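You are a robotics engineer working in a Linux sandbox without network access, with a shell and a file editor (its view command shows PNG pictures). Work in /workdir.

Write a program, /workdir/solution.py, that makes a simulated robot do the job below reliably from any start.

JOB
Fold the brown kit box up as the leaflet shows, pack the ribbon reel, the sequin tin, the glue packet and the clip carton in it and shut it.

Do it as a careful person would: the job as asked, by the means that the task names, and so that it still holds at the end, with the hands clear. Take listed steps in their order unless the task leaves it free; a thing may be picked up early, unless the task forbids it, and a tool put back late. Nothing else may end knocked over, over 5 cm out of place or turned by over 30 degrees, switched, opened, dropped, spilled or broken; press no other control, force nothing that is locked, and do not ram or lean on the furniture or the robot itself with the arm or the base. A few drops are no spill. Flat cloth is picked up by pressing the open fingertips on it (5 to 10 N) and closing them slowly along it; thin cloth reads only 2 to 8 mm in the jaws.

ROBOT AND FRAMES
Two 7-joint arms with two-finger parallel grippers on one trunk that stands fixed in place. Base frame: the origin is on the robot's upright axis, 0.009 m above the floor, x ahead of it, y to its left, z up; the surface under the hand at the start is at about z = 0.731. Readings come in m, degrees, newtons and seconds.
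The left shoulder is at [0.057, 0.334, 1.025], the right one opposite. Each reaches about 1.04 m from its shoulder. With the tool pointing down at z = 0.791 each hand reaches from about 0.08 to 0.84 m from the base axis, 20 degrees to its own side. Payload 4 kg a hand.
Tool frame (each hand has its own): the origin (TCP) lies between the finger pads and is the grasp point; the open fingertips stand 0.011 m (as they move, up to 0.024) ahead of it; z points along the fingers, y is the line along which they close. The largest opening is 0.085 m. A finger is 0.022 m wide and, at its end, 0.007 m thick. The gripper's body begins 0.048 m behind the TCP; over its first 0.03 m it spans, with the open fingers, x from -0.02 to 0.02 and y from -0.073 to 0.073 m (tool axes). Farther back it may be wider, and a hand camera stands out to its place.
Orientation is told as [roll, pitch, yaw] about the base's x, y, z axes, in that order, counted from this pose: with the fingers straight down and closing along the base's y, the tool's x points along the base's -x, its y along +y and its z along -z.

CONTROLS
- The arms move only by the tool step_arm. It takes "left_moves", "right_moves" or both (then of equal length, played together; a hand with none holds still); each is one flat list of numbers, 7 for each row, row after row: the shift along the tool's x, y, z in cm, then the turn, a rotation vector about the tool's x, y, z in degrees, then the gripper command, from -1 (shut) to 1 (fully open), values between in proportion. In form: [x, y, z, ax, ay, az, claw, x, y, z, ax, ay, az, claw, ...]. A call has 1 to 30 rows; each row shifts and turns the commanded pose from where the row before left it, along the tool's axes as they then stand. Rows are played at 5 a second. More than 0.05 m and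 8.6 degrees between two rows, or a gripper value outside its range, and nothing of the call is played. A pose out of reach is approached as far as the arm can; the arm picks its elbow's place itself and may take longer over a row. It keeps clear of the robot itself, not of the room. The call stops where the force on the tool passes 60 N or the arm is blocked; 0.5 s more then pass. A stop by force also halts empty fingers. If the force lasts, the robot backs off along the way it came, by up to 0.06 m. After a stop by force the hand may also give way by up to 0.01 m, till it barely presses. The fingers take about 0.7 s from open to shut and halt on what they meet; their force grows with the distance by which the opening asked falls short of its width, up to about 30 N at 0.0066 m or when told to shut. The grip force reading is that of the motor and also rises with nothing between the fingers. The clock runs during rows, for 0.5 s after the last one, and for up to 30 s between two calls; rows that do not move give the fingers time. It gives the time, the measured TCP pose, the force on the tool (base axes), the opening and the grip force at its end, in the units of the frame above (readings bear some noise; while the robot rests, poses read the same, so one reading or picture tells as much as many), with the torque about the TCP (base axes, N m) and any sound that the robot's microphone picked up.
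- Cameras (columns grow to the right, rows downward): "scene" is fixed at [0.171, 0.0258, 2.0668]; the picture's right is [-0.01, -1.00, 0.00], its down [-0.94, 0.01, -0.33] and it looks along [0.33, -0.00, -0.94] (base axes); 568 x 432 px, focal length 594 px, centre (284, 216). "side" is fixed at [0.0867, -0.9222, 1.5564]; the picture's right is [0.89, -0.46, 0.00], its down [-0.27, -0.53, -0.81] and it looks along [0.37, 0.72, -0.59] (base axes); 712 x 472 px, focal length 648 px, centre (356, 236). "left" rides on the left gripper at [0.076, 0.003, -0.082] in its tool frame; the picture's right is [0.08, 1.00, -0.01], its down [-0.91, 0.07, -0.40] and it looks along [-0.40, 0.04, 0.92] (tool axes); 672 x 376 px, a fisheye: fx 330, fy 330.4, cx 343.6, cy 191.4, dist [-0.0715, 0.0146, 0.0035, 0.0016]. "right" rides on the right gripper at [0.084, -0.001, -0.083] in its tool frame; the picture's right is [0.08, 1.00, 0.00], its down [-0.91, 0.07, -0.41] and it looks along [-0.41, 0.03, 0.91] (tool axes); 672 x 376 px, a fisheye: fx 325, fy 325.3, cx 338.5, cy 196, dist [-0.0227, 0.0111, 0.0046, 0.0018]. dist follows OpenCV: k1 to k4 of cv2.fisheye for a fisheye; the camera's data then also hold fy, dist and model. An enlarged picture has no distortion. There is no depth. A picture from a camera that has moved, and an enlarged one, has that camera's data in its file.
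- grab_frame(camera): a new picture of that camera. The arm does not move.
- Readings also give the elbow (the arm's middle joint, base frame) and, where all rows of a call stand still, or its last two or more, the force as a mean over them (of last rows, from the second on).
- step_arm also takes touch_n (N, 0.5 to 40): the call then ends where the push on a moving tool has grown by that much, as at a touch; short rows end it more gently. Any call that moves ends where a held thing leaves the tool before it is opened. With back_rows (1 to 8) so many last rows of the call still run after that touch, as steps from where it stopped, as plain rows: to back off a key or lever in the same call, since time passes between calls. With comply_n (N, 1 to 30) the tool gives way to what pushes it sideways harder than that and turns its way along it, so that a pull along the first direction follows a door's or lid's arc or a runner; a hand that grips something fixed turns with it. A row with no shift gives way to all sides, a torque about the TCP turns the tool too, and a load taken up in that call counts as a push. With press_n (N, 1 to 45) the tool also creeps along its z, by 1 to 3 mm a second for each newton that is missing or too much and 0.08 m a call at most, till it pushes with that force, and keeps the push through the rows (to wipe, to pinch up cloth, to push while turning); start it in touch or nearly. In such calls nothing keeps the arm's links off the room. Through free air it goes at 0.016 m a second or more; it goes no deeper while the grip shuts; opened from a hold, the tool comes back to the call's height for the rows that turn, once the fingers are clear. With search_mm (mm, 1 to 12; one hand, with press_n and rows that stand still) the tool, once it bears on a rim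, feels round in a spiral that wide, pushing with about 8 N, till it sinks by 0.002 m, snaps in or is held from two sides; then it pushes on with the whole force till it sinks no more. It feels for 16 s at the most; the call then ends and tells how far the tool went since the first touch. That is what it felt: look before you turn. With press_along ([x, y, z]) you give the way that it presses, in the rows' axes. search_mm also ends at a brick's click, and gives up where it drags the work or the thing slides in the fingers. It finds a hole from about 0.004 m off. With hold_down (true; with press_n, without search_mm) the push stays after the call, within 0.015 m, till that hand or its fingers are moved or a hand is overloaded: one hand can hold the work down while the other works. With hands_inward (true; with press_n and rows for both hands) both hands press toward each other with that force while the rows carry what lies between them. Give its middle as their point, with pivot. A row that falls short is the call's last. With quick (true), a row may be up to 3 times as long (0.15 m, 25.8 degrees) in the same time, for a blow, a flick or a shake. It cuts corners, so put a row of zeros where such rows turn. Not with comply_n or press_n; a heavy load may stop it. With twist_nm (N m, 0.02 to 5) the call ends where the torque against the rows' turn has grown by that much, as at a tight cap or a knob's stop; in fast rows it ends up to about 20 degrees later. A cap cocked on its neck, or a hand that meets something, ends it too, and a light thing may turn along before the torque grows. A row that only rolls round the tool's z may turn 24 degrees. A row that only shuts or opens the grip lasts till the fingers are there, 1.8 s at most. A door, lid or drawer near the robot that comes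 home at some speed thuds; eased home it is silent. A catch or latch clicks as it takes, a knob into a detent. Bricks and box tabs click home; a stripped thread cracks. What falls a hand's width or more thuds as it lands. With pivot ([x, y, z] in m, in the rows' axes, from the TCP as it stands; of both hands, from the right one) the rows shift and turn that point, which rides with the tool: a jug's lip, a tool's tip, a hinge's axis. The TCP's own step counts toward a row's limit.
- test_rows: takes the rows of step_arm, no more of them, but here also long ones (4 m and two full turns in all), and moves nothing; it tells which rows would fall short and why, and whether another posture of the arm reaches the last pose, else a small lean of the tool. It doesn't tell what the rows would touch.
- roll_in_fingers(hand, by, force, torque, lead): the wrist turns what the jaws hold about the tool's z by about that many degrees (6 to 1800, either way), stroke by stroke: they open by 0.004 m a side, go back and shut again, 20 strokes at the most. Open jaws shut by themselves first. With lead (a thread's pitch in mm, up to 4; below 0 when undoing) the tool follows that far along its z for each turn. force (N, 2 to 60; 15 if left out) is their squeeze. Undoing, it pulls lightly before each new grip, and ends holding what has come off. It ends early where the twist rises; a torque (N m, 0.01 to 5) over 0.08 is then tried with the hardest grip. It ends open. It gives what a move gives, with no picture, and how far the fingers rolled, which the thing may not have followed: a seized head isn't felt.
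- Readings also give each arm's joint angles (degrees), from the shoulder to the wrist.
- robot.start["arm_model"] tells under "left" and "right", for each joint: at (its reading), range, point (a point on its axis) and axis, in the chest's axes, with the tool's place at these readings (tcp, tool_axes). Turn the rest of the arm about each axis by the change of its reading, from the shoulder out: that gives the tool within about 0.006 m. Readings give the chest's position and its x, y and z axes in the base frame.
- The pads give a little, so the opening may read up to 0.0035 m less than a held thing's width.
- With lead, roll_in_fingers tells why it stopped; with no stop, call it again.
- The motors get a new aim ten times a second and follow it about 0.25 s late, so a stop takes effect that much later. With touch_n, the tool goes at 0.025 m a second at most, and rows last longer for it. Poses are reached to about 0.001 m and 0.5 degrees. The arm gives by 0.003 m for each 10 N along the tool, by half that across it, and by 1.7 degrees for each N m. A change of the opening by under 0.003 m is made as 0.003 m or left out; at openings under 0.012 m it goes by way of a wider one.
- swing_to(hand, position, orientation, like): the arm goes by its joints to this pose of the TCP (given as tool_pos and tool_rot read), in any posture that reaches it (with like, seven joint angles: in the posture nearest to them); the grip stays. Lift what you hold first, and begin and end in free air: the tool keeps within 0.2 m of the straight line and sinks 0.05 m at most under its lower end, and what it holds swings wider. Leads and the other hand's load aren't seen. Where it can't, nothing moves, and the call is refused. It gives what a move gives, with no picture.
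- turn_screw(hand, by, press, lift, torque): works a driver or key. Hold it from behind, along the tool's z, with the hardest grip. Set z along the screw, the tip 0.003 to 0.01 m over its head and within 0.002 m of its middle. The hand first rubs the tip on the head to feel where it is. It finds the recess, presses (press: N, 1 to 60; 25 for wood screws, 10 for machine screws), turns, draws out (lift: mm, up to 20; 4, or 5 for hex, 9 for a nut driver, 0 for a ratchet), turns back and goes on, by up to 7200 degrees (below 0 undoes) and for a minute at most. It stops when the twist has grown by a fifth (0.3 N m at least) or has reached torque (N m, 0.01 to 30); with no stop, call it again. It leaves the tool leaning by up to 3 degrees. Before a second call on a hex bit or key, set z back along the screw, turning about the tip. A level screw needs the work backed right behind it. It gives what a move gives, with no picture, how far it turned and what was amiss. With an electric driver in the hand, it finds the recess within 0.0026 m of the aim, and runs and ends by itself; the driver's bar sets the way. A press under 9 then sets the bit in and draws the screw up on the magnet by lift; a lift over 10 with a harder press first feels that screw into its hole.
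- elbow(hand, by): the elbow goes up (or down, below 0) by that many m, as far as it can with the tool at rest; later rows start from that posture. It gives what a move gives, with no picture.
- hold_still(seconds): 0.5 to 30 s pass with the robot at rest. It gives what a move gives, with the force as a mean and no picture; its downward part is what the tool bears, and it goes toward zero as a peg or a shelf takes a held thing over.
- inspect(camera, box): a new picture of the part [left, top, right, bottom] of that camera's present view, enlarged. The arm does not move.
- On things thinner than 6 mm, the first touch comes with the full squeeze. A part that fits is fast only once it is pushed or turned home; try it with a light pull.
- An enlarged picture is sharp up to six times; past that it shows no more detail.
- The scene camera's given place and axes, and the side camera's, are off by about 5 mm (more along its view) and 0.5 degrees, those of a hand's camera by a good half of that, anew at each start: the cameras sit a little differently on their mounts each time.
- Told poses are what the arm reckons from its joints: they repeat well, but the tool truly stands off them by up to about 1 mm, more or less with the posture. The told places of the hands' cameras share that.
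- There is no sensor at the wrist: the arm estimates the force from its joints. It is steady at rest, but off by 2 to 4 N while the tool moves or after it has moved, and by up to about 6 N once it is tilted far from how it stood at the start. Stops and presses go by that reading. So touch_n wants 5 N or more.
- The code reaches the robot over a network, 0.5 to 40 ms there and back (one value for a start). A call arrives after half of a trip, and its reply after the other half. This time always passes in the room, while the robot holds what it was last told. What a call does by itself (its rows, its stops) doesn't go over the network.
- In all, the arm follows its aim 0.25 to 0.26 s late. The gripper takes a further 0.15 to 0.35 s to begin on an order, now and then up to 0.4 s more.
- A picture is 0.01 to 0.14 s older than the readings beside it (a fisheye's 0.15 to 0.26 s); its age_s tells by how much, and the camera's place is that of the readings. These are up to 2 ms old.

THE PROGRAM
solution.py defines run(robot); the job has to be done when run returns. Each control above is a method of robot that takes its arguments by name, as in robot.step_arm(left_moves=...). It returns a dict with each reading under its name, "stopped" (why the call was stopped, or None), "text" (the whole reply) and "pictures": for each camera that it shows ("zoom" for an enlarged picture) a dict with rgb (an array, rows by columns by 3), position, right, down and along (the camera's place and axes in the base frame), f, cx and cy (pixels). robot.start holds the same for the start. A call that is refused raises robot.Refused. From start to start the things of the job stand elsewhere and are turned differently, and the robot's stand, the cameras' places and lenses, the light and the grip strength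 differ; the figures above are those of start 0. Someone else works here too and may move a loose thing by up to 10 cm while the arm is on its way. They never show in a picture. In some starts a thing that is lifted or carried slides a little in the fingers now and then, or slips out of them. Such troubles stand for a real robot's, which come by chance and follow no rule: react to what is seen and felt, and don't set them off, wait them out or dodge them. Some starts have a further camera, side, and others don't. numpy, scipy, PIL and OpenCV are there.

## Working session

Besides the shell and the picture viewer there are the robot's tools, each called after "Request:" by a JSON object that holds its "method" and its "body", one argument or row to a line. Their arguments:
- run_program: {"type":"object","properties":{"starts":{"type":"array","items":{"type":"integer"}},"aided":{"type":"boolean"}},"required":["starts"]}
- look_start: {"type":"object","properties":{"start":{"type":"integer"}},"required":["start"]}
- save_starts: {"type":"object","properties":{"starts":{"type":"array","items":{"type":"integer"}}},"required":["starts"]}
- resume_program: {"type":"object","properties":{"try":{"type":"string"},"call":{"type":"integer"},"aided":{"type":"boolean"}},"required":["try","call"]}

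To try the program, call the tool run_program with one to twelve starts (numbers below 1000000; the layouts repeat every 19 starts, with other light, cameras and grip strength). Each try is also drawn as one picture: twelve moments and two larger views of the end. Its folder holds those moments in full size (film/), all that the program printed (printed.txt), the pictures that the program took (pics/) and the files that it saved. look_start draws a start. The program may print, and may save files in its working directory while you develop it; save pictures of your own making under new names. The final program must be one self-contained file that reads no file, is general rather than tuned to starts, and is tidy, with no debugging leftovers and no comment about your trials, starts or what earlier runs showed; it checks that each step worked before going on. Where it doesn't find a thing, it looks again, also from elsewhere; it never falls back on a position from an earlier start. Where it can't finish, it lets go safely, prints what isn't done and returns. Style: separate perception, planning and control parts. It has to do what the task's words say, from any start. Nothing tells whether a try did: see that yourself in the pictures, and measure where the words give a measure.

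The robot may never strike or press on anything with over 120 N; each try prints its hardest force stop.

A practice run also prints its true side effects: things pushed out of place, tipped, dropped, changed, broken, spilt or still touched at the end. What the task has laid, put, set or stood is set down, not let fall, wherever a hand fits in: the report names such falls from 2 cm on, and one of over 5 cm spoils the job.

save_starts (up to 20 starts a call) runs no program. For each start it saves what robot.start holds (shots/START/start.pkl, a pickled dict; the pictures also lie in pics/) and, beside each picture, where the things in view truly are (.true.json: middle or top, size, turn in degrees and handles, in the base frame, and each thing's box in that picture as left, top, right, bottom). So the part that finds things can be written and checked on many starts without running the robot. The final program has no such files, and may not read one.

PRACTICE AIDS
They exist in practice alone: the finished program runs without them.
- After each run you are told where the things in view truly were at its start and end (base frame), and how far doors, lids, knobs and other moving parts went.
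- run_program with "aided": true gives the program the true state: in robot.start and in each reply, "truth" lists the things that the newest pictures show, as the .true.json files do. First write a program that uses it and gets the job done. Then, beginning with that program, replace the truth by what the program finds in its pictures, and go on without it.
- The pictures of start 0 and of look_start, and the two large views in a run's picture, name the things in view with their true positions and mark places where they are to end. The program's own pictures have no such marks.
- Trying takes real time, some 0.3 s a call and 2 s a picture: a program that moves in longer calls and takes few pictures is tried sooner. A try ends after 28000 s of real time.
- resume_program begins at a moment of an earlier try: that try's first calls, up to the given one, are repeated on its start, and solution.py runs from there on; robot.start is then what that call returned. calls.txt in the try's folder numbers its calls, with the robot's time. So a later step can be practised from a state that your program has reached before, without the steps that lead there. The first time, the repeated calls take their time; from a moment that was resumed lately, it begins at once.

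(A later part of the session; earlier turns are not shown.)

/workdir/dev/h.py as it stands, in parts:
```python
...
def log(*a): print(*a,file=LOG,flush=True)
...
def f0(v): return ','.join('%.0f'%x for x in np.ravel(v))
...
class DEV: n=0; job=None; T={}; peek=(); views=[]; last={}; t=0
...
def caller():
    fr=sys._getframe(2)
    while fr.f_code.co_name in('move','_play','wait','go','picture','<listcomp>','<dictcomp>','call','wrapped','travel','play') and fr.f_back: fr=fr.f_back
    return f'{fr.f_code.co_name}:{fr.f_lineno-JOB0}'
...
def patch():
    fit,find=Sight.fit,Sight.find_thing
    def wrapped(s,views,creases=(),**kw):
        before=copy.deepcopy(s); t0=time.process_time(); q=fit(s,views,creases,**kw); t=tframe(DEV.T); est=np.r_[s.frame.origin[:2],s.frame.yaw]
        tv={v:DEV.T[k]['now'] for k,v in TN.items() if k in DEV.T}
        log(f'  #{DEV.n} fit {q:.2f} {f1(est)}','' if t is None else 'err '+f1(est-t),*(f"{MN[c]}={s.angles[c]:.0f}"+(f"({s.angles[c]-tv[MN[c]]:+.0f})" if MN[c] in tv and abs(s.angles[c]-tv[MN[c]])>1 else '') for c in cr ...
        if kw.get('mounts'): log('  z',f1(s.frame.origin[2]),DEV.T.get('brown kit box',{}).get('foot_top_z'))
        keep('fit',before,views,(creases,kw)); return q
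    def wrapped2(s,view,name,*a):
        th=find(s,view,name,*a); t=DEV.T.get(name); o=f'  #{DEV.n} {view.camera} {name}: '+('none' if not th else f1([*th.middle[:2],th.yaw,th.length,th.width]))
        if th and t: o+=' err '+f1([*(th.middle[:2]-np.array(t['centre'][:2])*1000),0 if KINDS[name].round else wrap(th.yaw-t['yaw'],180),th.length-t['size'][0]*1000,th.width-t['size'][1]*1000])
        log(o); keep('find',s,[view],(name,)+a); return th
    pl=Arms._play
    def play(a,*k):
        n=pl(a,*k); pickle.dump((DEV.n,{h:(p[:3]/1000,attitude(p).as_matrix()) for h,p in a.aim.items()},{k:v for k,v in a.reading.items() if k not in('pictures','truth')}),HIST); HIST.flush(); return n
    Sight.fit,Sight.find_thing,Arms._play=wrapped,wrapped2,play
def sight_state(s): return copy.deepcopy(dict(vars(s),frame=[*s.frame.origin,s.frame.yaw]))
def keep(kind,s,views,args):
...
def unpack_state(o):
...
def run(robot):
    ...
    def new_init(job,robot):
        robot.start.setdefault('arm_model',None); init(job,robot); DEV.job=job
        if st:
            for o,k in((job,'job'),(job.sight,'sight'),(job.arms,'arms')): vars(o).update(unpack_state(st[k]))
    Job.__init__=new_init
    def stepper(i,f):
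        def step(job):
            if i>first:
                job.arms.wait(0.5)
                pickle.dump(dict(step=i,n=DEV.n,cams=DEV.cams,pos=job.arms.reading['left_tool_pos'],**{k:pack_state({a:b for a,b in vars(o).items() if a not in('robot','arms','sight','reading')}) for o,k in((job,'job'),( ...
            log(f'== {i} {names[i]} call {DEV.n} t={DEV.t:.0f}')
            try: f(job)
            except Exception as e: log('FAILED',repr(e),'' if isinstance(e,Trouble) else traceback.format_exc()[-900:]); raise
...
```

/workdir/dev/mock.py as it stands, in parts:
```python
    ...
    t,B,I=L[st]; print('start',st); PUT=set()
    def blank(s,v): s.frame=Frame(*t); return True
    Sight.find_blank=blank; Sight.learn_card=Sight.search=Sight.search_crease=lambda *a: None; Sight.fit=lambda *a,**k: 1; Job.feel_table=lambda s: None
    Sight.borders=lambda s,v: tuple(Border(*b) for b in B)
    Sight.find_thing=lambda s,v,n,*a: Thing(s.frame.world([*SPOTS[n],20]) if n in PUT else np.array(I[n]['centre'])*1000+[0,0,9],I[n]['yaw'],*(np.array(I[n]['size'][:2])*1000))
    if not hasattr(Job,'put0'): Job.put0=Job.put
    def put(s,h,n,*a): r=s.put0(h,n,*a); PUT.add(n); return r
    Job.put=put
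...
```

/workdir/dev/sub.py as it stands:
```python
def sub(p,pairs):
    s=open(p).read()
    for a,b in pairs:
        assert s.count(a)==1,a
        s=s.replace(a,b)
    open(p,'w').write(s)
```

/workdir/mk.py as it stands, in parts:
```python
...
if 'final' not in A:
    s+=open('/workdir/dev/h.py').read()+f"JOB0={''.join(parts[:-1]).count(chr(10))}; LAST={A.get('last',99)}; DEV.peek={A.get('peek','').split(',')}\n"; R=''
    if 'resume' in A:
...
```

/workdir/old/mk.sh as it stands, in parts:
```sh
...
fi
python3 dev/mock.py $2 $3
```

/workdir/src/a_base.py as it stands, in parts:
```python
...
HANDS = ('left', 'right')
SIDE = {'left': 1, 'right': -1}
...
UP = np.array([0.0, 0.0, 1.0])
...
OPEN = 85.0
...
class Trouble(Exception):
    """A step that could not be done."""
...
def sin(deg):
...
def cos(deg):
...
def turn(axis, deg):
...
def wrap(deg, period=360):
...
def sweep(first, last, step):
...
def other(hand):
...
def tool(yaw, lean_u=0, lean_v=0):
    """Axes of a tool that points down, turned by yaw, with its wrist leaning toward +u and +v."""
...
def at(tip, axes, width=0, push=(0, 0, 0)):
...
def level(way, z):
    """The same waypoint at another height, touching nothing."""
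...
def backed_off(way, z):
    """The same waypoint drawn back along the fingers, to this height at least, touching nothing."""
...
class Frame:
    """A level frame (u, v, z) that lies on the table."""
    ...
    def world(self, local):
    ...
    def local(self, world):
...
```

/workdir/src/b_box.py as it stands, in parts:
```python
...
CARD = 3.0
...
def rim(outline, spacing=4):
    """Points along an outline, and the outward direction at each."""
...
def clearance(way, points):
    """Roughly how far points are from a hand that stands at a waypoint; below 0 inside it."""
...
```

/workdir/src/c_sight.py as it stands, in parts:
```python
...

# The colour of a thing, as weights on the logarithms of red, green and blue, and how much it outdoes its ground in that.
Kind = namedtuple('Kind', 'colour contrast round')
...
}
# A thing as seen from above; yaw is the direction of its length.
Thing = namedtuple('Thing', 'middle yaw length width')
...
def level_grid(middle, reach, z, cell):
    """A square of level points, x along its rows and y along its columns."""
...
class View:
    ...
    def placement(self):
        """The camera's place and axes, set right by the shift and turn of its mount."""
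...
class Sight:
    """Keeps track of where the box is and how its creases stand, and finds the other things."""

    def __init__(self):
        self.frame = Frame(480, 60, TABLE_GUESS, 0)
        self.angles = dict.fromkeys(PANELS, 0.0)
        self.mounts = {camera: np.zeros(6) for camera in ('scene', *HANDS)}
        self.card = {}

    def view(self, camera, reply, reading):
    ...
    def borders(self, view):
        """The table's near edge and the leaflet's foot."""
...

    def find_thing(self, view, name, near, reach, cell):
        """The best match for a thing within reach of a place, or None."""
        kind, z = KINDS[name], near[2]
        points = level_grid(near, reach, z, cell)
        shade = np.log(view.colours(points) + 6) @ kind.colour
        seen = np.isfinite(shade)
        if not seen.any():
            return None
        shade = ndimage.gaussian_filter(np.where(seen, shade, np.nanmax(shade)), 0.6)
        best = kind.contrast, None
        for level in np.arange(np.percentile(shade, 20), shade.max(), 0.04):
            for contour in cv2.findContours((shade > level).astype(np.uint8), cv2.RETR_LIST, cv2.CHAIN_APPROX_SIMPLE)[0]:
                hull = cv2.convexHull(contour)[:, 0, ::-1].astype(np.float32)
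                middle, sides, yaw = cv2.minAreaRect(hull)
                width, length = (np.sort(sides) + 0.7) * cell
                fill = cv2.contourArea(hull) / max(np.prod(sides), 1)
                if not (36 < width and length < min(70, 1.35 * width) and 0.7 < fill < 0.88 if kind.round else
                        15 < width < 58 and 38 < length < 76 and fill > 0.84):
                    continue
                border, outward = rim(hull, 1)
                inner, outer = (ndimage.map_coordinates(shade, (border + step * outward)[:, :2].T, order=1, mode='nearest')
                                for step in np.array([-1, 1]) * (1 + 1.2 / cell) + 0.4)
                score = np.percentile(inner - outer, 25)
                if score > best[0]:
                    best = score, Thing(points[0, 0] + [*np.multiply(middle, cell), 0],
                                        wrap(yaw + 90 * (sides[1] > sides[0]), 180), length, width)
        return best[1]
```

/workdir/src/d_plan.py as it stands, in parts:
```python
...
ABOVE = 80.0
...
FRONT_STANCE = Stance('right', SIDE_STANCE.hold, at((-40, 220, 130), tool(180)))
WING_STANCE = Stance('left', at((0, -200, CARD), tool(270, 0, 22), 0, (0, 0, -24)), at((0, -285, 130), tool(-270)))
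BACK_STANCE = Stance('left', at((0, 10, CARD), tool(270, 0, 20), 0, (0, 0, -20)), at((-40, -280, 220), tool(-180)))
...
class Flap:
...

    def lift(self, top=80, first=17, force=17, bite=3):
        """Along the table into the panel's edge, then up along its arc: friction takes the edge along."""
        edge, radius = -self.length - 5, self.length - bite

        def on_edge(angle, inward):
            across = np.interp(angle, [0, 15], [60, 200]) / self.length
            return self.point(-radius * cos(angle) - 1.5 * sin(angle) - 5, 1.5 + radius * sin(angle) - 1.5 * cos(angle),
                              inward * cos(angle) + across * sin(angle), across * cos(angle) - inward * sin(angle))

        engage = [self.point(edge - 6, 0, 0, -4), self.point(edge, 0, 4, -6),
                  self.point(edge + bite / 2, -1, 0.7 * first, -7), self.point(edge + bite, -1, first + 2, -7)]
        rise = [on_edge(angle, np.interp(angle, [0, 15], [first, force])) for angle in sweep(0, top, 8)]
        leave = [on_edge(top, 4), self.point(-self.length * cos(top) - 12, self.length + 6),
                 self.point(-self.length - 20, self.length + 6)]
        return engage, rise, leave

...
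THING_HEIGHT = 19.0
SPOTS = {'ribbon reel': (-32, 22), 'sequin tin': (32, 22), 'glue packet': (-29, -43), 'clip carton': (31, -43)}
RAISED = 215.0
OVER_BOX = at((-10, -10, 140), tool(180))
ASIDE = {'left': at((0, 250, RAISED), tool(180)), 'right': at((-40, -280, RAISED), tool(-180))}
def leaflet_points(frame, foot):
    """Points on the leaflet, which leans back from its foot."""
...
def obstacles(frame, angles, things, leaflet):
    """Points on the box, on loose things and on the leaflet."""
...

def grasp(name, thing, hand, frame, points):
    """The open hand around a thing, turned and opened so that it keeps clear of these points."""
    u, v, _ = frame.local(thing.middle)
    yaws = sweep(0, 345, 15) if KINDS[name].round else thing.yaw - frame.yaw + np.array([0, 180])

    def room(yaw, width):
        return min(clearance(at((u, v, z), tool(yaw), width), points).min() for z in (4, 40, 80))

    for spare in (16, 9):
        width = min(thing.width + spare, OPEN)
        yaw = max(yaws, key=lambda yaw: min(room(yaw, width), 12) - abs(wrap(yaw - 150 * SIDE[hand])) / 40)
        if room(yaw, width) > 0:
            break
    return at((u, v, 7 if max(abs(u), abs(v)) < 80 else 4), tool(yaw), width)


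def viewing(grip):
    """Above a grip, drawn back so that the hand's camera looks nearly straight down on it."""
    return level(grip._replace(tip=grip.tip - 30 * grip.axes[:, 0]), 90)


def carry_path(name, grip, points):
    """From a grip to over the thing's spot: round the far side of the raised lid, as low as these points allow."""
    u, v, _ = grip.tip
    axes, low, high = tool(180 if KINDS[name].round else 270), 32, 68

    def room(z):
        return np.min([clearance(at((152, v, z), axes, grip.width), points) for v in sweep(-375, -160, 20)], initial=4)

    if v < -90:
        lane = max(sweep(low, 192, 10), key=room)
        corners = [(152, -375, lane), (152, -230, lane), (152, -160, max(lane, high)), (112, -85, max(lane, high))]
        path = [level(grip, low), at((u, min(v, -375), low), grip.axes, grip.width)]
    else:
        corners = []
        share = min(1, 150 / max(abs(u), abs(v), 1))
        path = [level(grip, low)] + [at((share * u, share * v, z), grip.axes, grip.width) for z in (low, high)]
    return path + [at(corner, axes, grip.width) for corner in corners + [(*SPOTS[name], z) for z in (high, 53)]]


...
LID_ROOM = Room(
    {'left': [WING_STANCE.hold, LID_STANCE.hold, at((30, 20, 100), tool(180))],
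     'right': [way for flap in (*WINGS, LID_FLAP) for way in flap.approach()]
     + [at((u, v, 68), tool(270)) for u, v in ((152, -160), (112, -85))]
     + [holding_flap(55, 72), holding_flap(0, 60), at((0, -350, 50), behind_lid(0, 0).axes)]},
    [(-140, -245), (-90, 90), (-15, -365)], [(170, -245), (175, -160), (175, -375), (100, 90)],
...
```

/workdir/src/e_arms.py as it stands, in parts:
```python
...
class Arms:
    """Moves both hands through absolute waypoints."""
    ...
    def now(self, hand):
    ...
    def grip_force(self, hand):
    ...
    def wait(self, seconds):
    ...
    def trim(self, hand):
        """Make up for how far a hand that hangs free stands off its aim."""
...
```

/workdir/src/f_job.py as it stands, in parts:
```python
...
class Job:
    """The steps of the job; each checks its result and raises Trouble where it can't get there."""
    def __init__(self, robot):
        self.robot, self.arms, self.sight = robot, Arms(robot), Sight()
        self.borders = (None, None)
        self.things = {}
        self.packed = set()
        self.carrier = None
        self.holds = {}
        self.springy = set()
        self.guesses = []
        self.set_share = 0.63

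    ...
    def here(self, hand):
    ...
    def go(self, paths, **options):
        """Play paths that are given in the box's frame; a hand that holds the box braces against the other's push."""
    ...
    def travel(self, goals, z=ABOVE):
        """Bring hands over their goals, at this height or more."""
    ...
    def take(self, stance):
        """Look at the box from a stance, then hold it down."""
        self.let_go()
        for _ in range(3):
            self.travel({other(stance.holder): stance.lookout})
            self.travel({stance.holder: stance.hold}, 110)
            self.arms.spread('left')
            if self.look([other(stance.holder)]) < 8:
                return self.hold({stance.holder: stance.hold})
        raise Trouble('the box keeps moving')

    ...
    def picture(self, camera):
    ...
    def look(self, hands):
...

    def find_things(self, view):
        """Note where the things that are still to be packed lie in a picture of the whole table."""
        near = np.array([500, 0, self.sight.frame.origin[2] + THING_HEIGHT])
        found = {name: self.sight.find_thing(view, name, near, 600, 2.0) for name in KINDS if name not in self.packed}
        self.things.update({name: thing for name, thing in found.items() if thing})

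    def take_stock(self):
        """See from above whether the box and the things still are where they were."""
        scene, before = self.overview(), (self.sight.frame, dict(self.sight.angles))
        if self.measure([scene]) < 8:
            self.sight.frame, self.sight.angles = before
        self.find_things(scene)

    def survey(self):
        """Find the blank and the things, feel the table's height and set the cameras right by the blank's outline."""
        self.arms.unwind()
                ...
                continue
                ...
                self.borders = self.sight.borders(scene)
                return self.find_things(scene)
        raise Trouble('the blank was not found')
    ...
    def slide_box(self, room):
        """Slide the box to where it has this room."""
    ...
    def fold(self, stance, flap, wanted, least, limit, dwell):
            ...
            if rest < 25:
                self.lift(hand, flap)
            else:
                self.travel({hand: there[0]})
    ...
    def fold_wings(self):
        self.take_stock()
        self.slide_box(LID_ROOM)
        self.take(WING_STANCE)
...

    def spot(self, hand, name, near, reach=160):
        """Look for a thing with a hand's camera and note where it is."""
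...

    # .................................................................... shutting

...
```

```bash
cd /workdir && python3 - <<'E'
exec(open('dev/sub.py').read())
sub('src/d_plan.py',[
("    def lift(self, top=80, first=17, force=17, bite=3):","    def lift(self, first, force, top=80, bite=3):"),
("tool(270, 0, 22), 0, (0, 0, -24))","tool(270, 0, 22), 0, (0, 0, -27))")])
sub('src/f_job.py',[
('''        for _ in range(3):
            if rest > (least if''','''        for force in (14, 18, 11):
            if rest > (least if'''),
("                self.lift(hand, flap)\n","                self.lift(hand, flap, first=force, force=force)\n")])
import shutil; shutil.copytree('src','old/src_064')

s=open('src/c_sight.py').read()
a=s.index("# The colour of a thing, as weights"); b=s.index("# A thing as seen from above")
s=s[:a]+'''# A colour, as weights on the logarithms of red, green and blue, and how much a face outdoes its ground in that.
Colour = namedtuple('Colour', 'weights contrast')
ORANGE, GREEN, BLUE = (Colour(weights, 0.18) for weights in ((1, -0.5, -0.5), (-0.7, 1, -0.3), (-0.2, -0.8, 1)))
WHITE = Colour((0.2, 0.3, 0.5), 0.15)
# The colours of a thing's faces, the printed one first, and its shape.
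Kind = namedtuple('Kind', 'faces shape')
KINDS = {
    'ribbon reel': Kind([ORANGE, WHITE], 'disc'),
    'sequin tin': Kind([GREEN], 'disc'),
    'glue packet': Kind([WHITE], 'oblong'),
    'clip carton': Kind([BLUE], 'oblong'),
}
'''+s[b:]
a=s.index("    def find_thing(self")
s=s[:a].rstrip('\n')+'''


def has_shape(shape, width, length, fill):
    """Whether a patch that fills this share of the rectangle around it can be a thing of this shape."""
    return {'disc': 36 < width and length < min(70, 1.35 * width) and 0.7 < fill < 0.88,
            'oblong': 15 < width < 58 and 38 < length < 76 and fill > 0.84,
            'askew': 12 < width and 32 < length < 85 and fill > 0.65}[shape]


def find_patch(colours, points, colour, shape, others):
    """The clearest patch of a colour and shape on a level grid that is none of these other things, or None."""
    shade, cell = np.log(colours + 6) @ colour.weights, points[1, 0, 0] - points[0, 0, 0]
    shade = ndimage.gaussian_filter(np.where(np.isfinite(shade), shade, np.nanmax(shade)), 0.6)
    best = colour.contrast, None
    for least in np.arange(np.percentile(shade, 20), shade.max(), 0.04):
        for contour in cv2.findContours((shade > least).astype(np.uint8), cv2.RETR_LIST, cv2.CHAIN_APPROX_SIMPLE)[0]:
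            hull = cv2.convexHull(contour)[:, 0, ::-1].astype(np.float32)
            middle, sides, yaw = cv2.minAreaRect(hull)
            width, length = (np.sort(sides) + 0.7) * cell
            if not has_shape(shape, width, length, cv2.contourArea(hull) / max(np.prod(sides), 1)):
                continue
            border, outward = rim(hull, 1)
            inner, outer = (ndimage.map_coordinates(shade, (border + step * outward)[:, :2].T, order=1, mode='nearest')
                            for step in np.array([-1, 1]) * (1 + 1.2 / cell) + 0.4)
            score, middle = np.percentile(inner - outer, 25), points[0, 0] + [*np.multiply(middle, cell), 0]
            if score > best[0] and all(np.linalg.norm(middle - thing.middle) > 15 for thing in others):
                best = score, Thing(middle, wrap(yaw + 90 * (sides[1] > sides[0]), 180), length, width)
    return best[1]


class Inventory:
    """Keeps track of the things to pack."""

    def __init__(self):
        self.things = {}
        self.fallen = set()

    def others(self, name):
        return [thing for key, thing in self.things.items() if key != name]

    def find(self, view, name, near, reach, cell=1.0, shape=None):
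        """Note and give the best match for a thing within reach of a place; a fallen one may show any face."""
        kind, points = KINDS[name], level_grid(near, reach, near[2], cell)
        colours = view.colours(points)
        for face in kind.faces if name in self.fallen else kind.faces[:1]:
            thing = np.isfinite(colours).any() and find_patch(colours, points, face, shape or kind.shape, self.others(name))
            if thing:
                self.things[name] = thing
                return thing
        return None


def crossing(lines):
    """The point nearest to lines that are each given by two points."""
    across = [np.eye(3) - np.outer(end - start, end - start) / np.sum((end - start) ** 2) for start, end in lines]
    last = lines[-1][1]
    misses = np.concatenate([part @ (end - last) for part, (_, end) in zip(across, lines)])
    return last + np.linalg.lstsq(np.vstack(across), misses, rcond=1e-3)[0]


'''
s=s.replace("how its creases stand, and finds the other things.","how its creases stand.")
open('src/c_sight.py','w').write(s)

s=open('src/d_plan.py').read()
a=s.index("def grasp(name"); b=s.index("def viewing(grip)")
s=s[:a]+'''def grasp(thing, shape, hand, frame, points):
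    """The open hand around a thing, turned and opened so that it keeps clear of these points; and what it spans."""
    u, v, z = frame.local(thing.middle)
    z = max(z - 8 if shape == 'askew' else 0, 7 if max(abs(u), abs(v)) < 80 else 4)
    if shape == 'disc':
        spans = dict.fromkeys(sweep(0, 345, 15), thing.width)
    else:
        spans = {thing.yaw - frame.yaw + yaw: thing.length if yaw % 180 else thing.width
                 for yaw in range(0, 360, 90 if shape == 'askew' else 180)}

    def around(yaw, spare, rise=0):
        return at((u, v, z + rise), tool(yaw), min(spans[yaw] + spare, OPEN))

    def room(yaw, spare):
        return min(clearance(around(yaw, spare, rise), points).min() for rise in (0, 36, 76))

    for spare in (16, 9):
        best = max(spans, key=lambda yaw: min(room(yaw, spare), 12) - abs(wrap(yaw - 150 * SIDE[hand])) / 40)
        if room(best, spare) > 0:
            break
    return around(best, spare), spans[best]


'''+s[b:]
s=s.replace("180 if KINDS[name].round else 270","180 if KINDS[name].shape == 'disc' else 270")
s=s.replace('''def carry_path(name''','''def tipping(grip, yaw, place):
    """A grip taken over a place and leant about its thing's length, which lies at this yaw, so that it topples."""
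    axis = np.array([cos(yaw), sin(yaw), 0])
    return at((*place[:2], 50), turn(axis, np.copysign(35, np.cross(axis, UP) @ place)) @ grip.axes, grip.width)


def carry_path(name''')
open('src/d_plan.py','w').write(s)

s=open('src/f_job.py').read()
a=s.index("    def spot(self"); b=s.index("    # .................................................................... shutting")
s=s[:a]+'''    def close_up(self, hand):
        self.arms.wait(0.5)
        return self.picture(hand)

    def seek(self, name):
        """Look for a lost thing from above, then with the hands' cameras beside the box and in it."""
        self.things.pop(name, None)
        self.take_stock([name])
        for hand, v in (('left', 260), ('right', -420), ('left', 0)):
            if name not in self.things:
                self.travel({hand: at((40, v, RAISED), tool(180))}, RAISED)
                self.inventory.find(self.close_up(hand), name, self.sight.frame.world([0, v, THING_HEIGHT]), 260)

    def grasp(self, hand, name, shape=None):
        points = obstacles(self.sight.frame, self.sight.angles, self.inventory.others(name), self.borders[1])
        return grasp(self.things[name], shape or KINDS[name].shape, hand, self.sight.frame, points)

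    def grip(self, hand, around, span):
        """Lower the open fingers and shut them by degrees till they hold something; gives the grip, or None."""
        if not self.go({hand: [around]}, step=5, touch_n=7):
            for width in np.maximum(span + 1.5 - 3.2 * np.arange(6), 13):
                self.go({hand: [around._replace(width=width)] * 4})
                if self.arms.grip_force(hand) > 5:
                    return around._replace(width=width)
        return None

    def pick(self, hand, name):
        """Take a thing that lies flat between the fingers; gives the grip, or None."""
        self.travel({other(hand): ASIDE[other(hand)]}, RAISED)
        self.travel({hand: viewing(self.grasp(hand, name)[0])}, RAISED)
        for _ in range(3):
            self.go({hand: [viewing(self.grasp(hand, name)[0])]})
            thing = self.inventory.find(self.close_up(hand), name, self.things[name].middle, 160)
            if not thing:
                return None
            around, span = self.grasp(hand, name)
            self.go({hand: [level(around, ABOVE)]})
            if self.go({hand: [level(around, 40)]}, step=5, touch_n=7):
                return None
            self.arms.trim(hand)
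            again = self.inventory.find(self.close_up(hand), name, thing.middle, 160)
            grip = again and np.linalg.norm(again.middle - thing.middle) < 9 and self.grip(hand, around, span)
            if grip:
                return grip
            self.go({hand: [level(around, ABOVE)]}, step=20)
        return None

    def set_down(self, hand, way, floor):
        """Lower what a hand holds till it stands, let go of it and draw back."""
        self.go({hand: [level(way, floor + 3.5)]}, step=4, touch_n=7)
        self.carrier = None
        loose = level(way, self.here(hand).tip[2])._replace(width=min(self.arms.now(hand).width + 8, OPEN))
        self.go({hand: [loose] * 4})
        self.go({hand: [backed_off(loose, max(100, loose.tip[2] + 30))]}, step=20)

    def put(self, hand, name, grip):
        """Carry a thing to its spot in the box; it counts as packed once it is seen there."""
        path = carry_path(name, grip, leaflet_points(self.sight.frame, self.borders[1]))
        self.carrier = hand
        self.go({hand: path}, step=25, carrier=hand)
        self.look(HANDS)
        self.go({hand: [path[-1], level(path[-1], 34)]}, step=20, carrier=hand)
        self.arms.trim(hand)
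        self.set_down(hand, path[-1], CARD)
        self.go({hand: [viewing(path[-1])]})
        place = self.sight.frame.world([*SPOTS[name], CARD + THING_HEIGHT])
        thing = self.inventory.find(self.close_up(hand), name, place, 160)
        if thing and np.linalg.norm(thing.middle - place) < 13:
            self.packed.add(name)

    def lay_flat(self, name, hand, free):
        """Find a thing that has fallen askew at the box, from three sides, and lay it flat at a free place."""
        frame, lines = self.sight.frame, []
        place = frame.world([0, 0, 35])
        self.travel(ASIDE, RAISED)
        for aside in ((40, 0, 0), (-50, 90 * SIDE[hand], 0), (-66, 0, 0), (-66, 0, 0)):
            self.go({hand: [level(at(frame.local(place) + aside, tool(180)), 180)]})
            view = self.close_up(hand)
            thing = self.inventory.find(view, name, place, 90 if lines else 190, shape='askew')
            if not thing:
                return
            lines.append((view.placement()[0], thing.middle))
            place = crossing(lines)
        around, span = self.grasp(hand, name, 'askew')
        self.go({hand: [level(around, z) for z in (180, 95)]})
        grip = self.grip(hand, around, span)
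        if grip:
            self.carrier, tipped = hand, tipping(grip, thing.yaw - frame.yaw, frame.local(free))
            self.go({hand: [level(grip, 180), level(tipped, 180), tipped]}, step=25, carrier=hand)
            self.set_down(hand, tipped, 0)

    def pack_thing(self, name):
        """One go at a thing; one that has fallen and can't be taken as it lies is first laid flat where it came from."""
        thing = self.things.get(name)
        hand = 'left' if thing and self.sight.frame.local(thing.middle)[1] > -90 else 'right'
        try:
            grip = thing and self.pick(hand, name)
            if grip:
                self.sources.setdefault(name, (hand, self.things[name].middle))
                self.put(hand, name, grip)
            elif name in self.inventory.fallen:
                self.lay_flat(name, *self.sources[name])
        except Slip:
            print(f'The {name} slipped out of the fingers.')
            self.inventory.fallen.add(name)
            self.carrier = None

    def pack(self):
        self.take_stock(KINDS.keys() - self.packed)
        for name in KINDS:
            for goes in range(6):
                if name in self.packed:
                    break
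                if goes or name not in self.things:
                    self.seek(name)
                self.pack_thing(name)
        self.check_contents()

    def check_contents(self):
        self.travel({'right': ASIDE['right']}, RAISED)
        self.travel({'left': OVER_BOX})
        view, frame = self.close_up('left'), self.sight.frame
        found = {name: self.inventory.find(view, name, frame.world([0, 0, CARD + THING_HEIGHT]), 160) for name in KINDS}
        self.packed = {name for name, thing in found.items() if thing and np.abs(frame.local(thing.middle)).max() < 70}
        if len(self.packed) < len(KINDS):
            raise Trouble(f'not seen in the box: {", ".join(KINDS.keys() - self.packed)}')

'''+s[b:]
open('src/f_job.py','w').write(s)
sub('src/f_job.py',[
('''        self.robot, self.arms, self.sight = robot, Arms(robot), Sight()
        self.borders = (None, None)
        self.things = {}
''','''        self.robot, self.arms, self.sight, self.inventory = robot, Arms(robot), Sight(), Inventory()
        self.borders = (None, None)
        self.things = self.inventory.things
        self.sources = {}
'''),
('''    def find_things(self, view):
        """Note where the things that are still to be packed lie in a picture of the whole table."""
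        near = np.array([500, 0, self.sight.frame.origin[2] + THING_HEIGHT])
        found = {name: self.sight.find_thing(view, name, near, 600, 2.0) for name in KINDS if name not in self.packed}
        self.things.update({name: thing for name, thing in found.items() if thing})

    def take_stock(self):
        """See from above whether the box and the things still are where they were."""
''','''    def find_things(self, view, names):
        """Note where these things lie in a picture of the whole table."""
        for name in names:
            self.inventory.find(view, name, (500, 0, self.sight.frame.origin[2] + THING_HEIGHT), 600, cell=2.0)

    def take_stock(self, names):
        """See from above whether the box and these things still are where they were."""
'''),
('''            self.sight.frame, self.sight.angles = before
        self.find_things(scene)''','''            self.sight.frame, self.sight.angles = before
        self.find_things(scene, names)'''),
("return self.find_things(scene)","return self.find_things(scene, KINDS)"),
('''        self.take_stock()
        self.slide_box(LID_ROOM)''','''        self.take_stock(KINDS)
        self.slide_box(LID_ROOM)''')])

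# dev harness follows the new structure
sub('dev/h.py',[
("fit,find=Sight.fit,Sight.find_thing","fit,find=Sight.fit,Inventory.find"),
("def wrapped2(s,view,name,*a):\n        th=find(s,view,name,*a);","def wrapped2(s,view,name,*a,**k):\n        th=find(s,view,name,*a,**k);"),
("0 if KINDS[name].round else","0 if KINDS[name].shape=='disc' else"),
("        log(o); keep('find',s,[view],(name,)+a); return th","        if k.get('shape') and t: o+=f\" ASKEW z={a[0][2]-DEV.job.sight.frame.origin[2]:.0f} true {f0(DEV.job.sight.frame.local(np.array(t['centre'])*1000))} tilt {t['tilt']}\"\n        log(o); keep('find',DEV.job.sight,[view],(name,)+a+(k,)); return th"),
("Sight.fit,Sight.find_thing,Arms._play=","Sight.fit,Inventory.find,Arms._play="),
("if a not in('robot','arms','sight','reading')","if a not in('robot','arms','sight','reading','inventory')"),
("vars(o).update(unpack_state(st[k]))\n","vars(o).update(unpack_state(st[k]))\n            job.inventory.things=job.things\n"),
("'travel','play')","'travel','play','close_up')")])
sub('dev/mock.py',[("    Sight.find_thing=lambda s,v,n,*a: Thing(s.frame.world(","    Inventory.find=lambda s,v,n,*a,**k: (s.things.__setitem__(n,ft(FR[0],n)),s.things[n])[1]\n    ft=lambda s,n: Thing(s.frame.world("),
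("def blank(s,v): s.frame=Frame(*t); return True","FR=[0]\n    def blank(s,v): s.frame=Frame(*t); FR[0]=s; return True"),
("def put(s,h,n,*a): r=s.put0(h,n,*a); PUT.add(n); return r","def put(s,h,n,*a): PUT.add(n); s.put0(h,n,*a)")])
E
cat > dev/x_fault.py <<'E'
# forced drops at the walls, chosen by layout
_put=Job.put; DONE=set()
def variant():
    p=DEV.job.sight.frame.origin[:2]; return int(np.argmin([np.linalg.norm(p-q) for q in POS]))
POS=[(462,55),(553,64),(423,32)]
DROPS=[{'glue packet':(80,-70),'clip carton':(62,-40)},{'sequin tin':(35,60),'clip carton':(76,-20)},{'ribbon reel':(-25,104),'glue packet':(60,-45)}]
def put(s,hand,name,grip):
    D=DROPS[variant()]
    if name in D and name not in DONE:
        DONE.add(name); path=carry_path(name,grip,leaflet_points(s.sight.frame,s.borders[1])); p=path[:-2]+[path[-2]._replace(tip=np.array([*D[name],68.]))]
        s.go({hand:p},step=25); s.go({hand:[p[-1]._replace(width=grip.width+8)]*4}); log('FORCED DROP',name); raise Slip
    return _put(s,hand,name,grip)
Job.put=put
E
python3 dev/mock.py 0 5 13 | grep -vE "roll_home|LANE" | paste -sd' '; python3 mk.py resume=057:6 last=6 extra=dev/x_fault.py
```

```text
start 0 The box is folded, packed and shut.   calls 320 time 482 pictures 58 start 5 The box is folded, packed and shut.   calls 329 time 490 pictures 60 start 13 The box is folded, packed and shut.   calls 336 time 501 pictures 60
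057_start10 step 6 call 292
057_start13 step 6 call 264
057_start8 step 6 call 307
```

```bash
cd /workdir && wc -l src/*.py && cat mk.py && cat dev/x_fault.py
```

```text
  102 src/a_base.py
   91 src/b_box.py
  300 src/c_sight.py
  355 src/d_plan.py
  139 src/e_arms.py
  536 src/f_job.py
 1523 total
"""mk.py [final] [last=N] [peek=a,b] [resume=RUNDIR_GLOB:step]"""
import sys,glob,pickle,base64
A=dict(a.split('=') if '=' in a else (a,'') for a in sys.argv[1:])
parts=[open(f).read() for f in sorted(glob.glob('/workdir/src/?_*.py'))]; s=''.join(parts)
if 'final' not in A:
    s+=open('/workdir/dev/h.py').read()+f"JOB0={''.join(parts[:-1]).count(chr(10))}; LAST={A.get('last',99)}; DEV.peek={A.get('peek','').split(',')}\n"; R=''
    if 'resume' in A:
        d,k=A['resume'].split(':'); fs=sorted(glob.glob(f'/workdir/runs/{d}*/state{k}.pkl')); S=[pickle.load(open(f,'rb')) for f in fs]
        for f,x in zip(fs,S): print(f.split('/')[-2],'step',x['step'],'call',x['n'])
        R=base64.b64encode(pickle.dumps(S)).decode()
    s+=f'RESUME={R!r}\n'
    if 'extra' in A: s+=open(A['extra']).read()
open('/workdir/solution.py','w').write(s); compile(s,'s','exec')
# forced drops at the walls, chosen by layout
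_put=Job.put; DONE=set()
def variant():
    p=DEV.job.sight.frame.origin[:2]; return int(np.argmin([np.linalg.norm(p-q) for q in POS]))
POS=[(462,55),(553,64),(423,32)]
DROPS=[{'glue packet':(80,-70),'clip carton':(62,-40)},{'sequin tin':(35,60),'clip carton':(76,-20)},{'ribbon reel':(-25,104),'glue packet':(60,-45)}]
def put(s,hand,name,grip):
    D=DROPS[variant()]
    if name in D and name not in DONE:
        DONE.add(name); path=carry_path(name,grip,leaflet_points(s.sight.frame,s.borders[1])); p=path[:-2]+[path[-2]._replace(tip=np.array([*D[name],68.]))]
        s.go({hand:p},step=25); s.go({hand:[p[-1]._replace(width=grip.width+8)]*4}); log('FORCED DROP',name); raise Slip
    return _put(s,hand,name,grip)
Job.put=put
```

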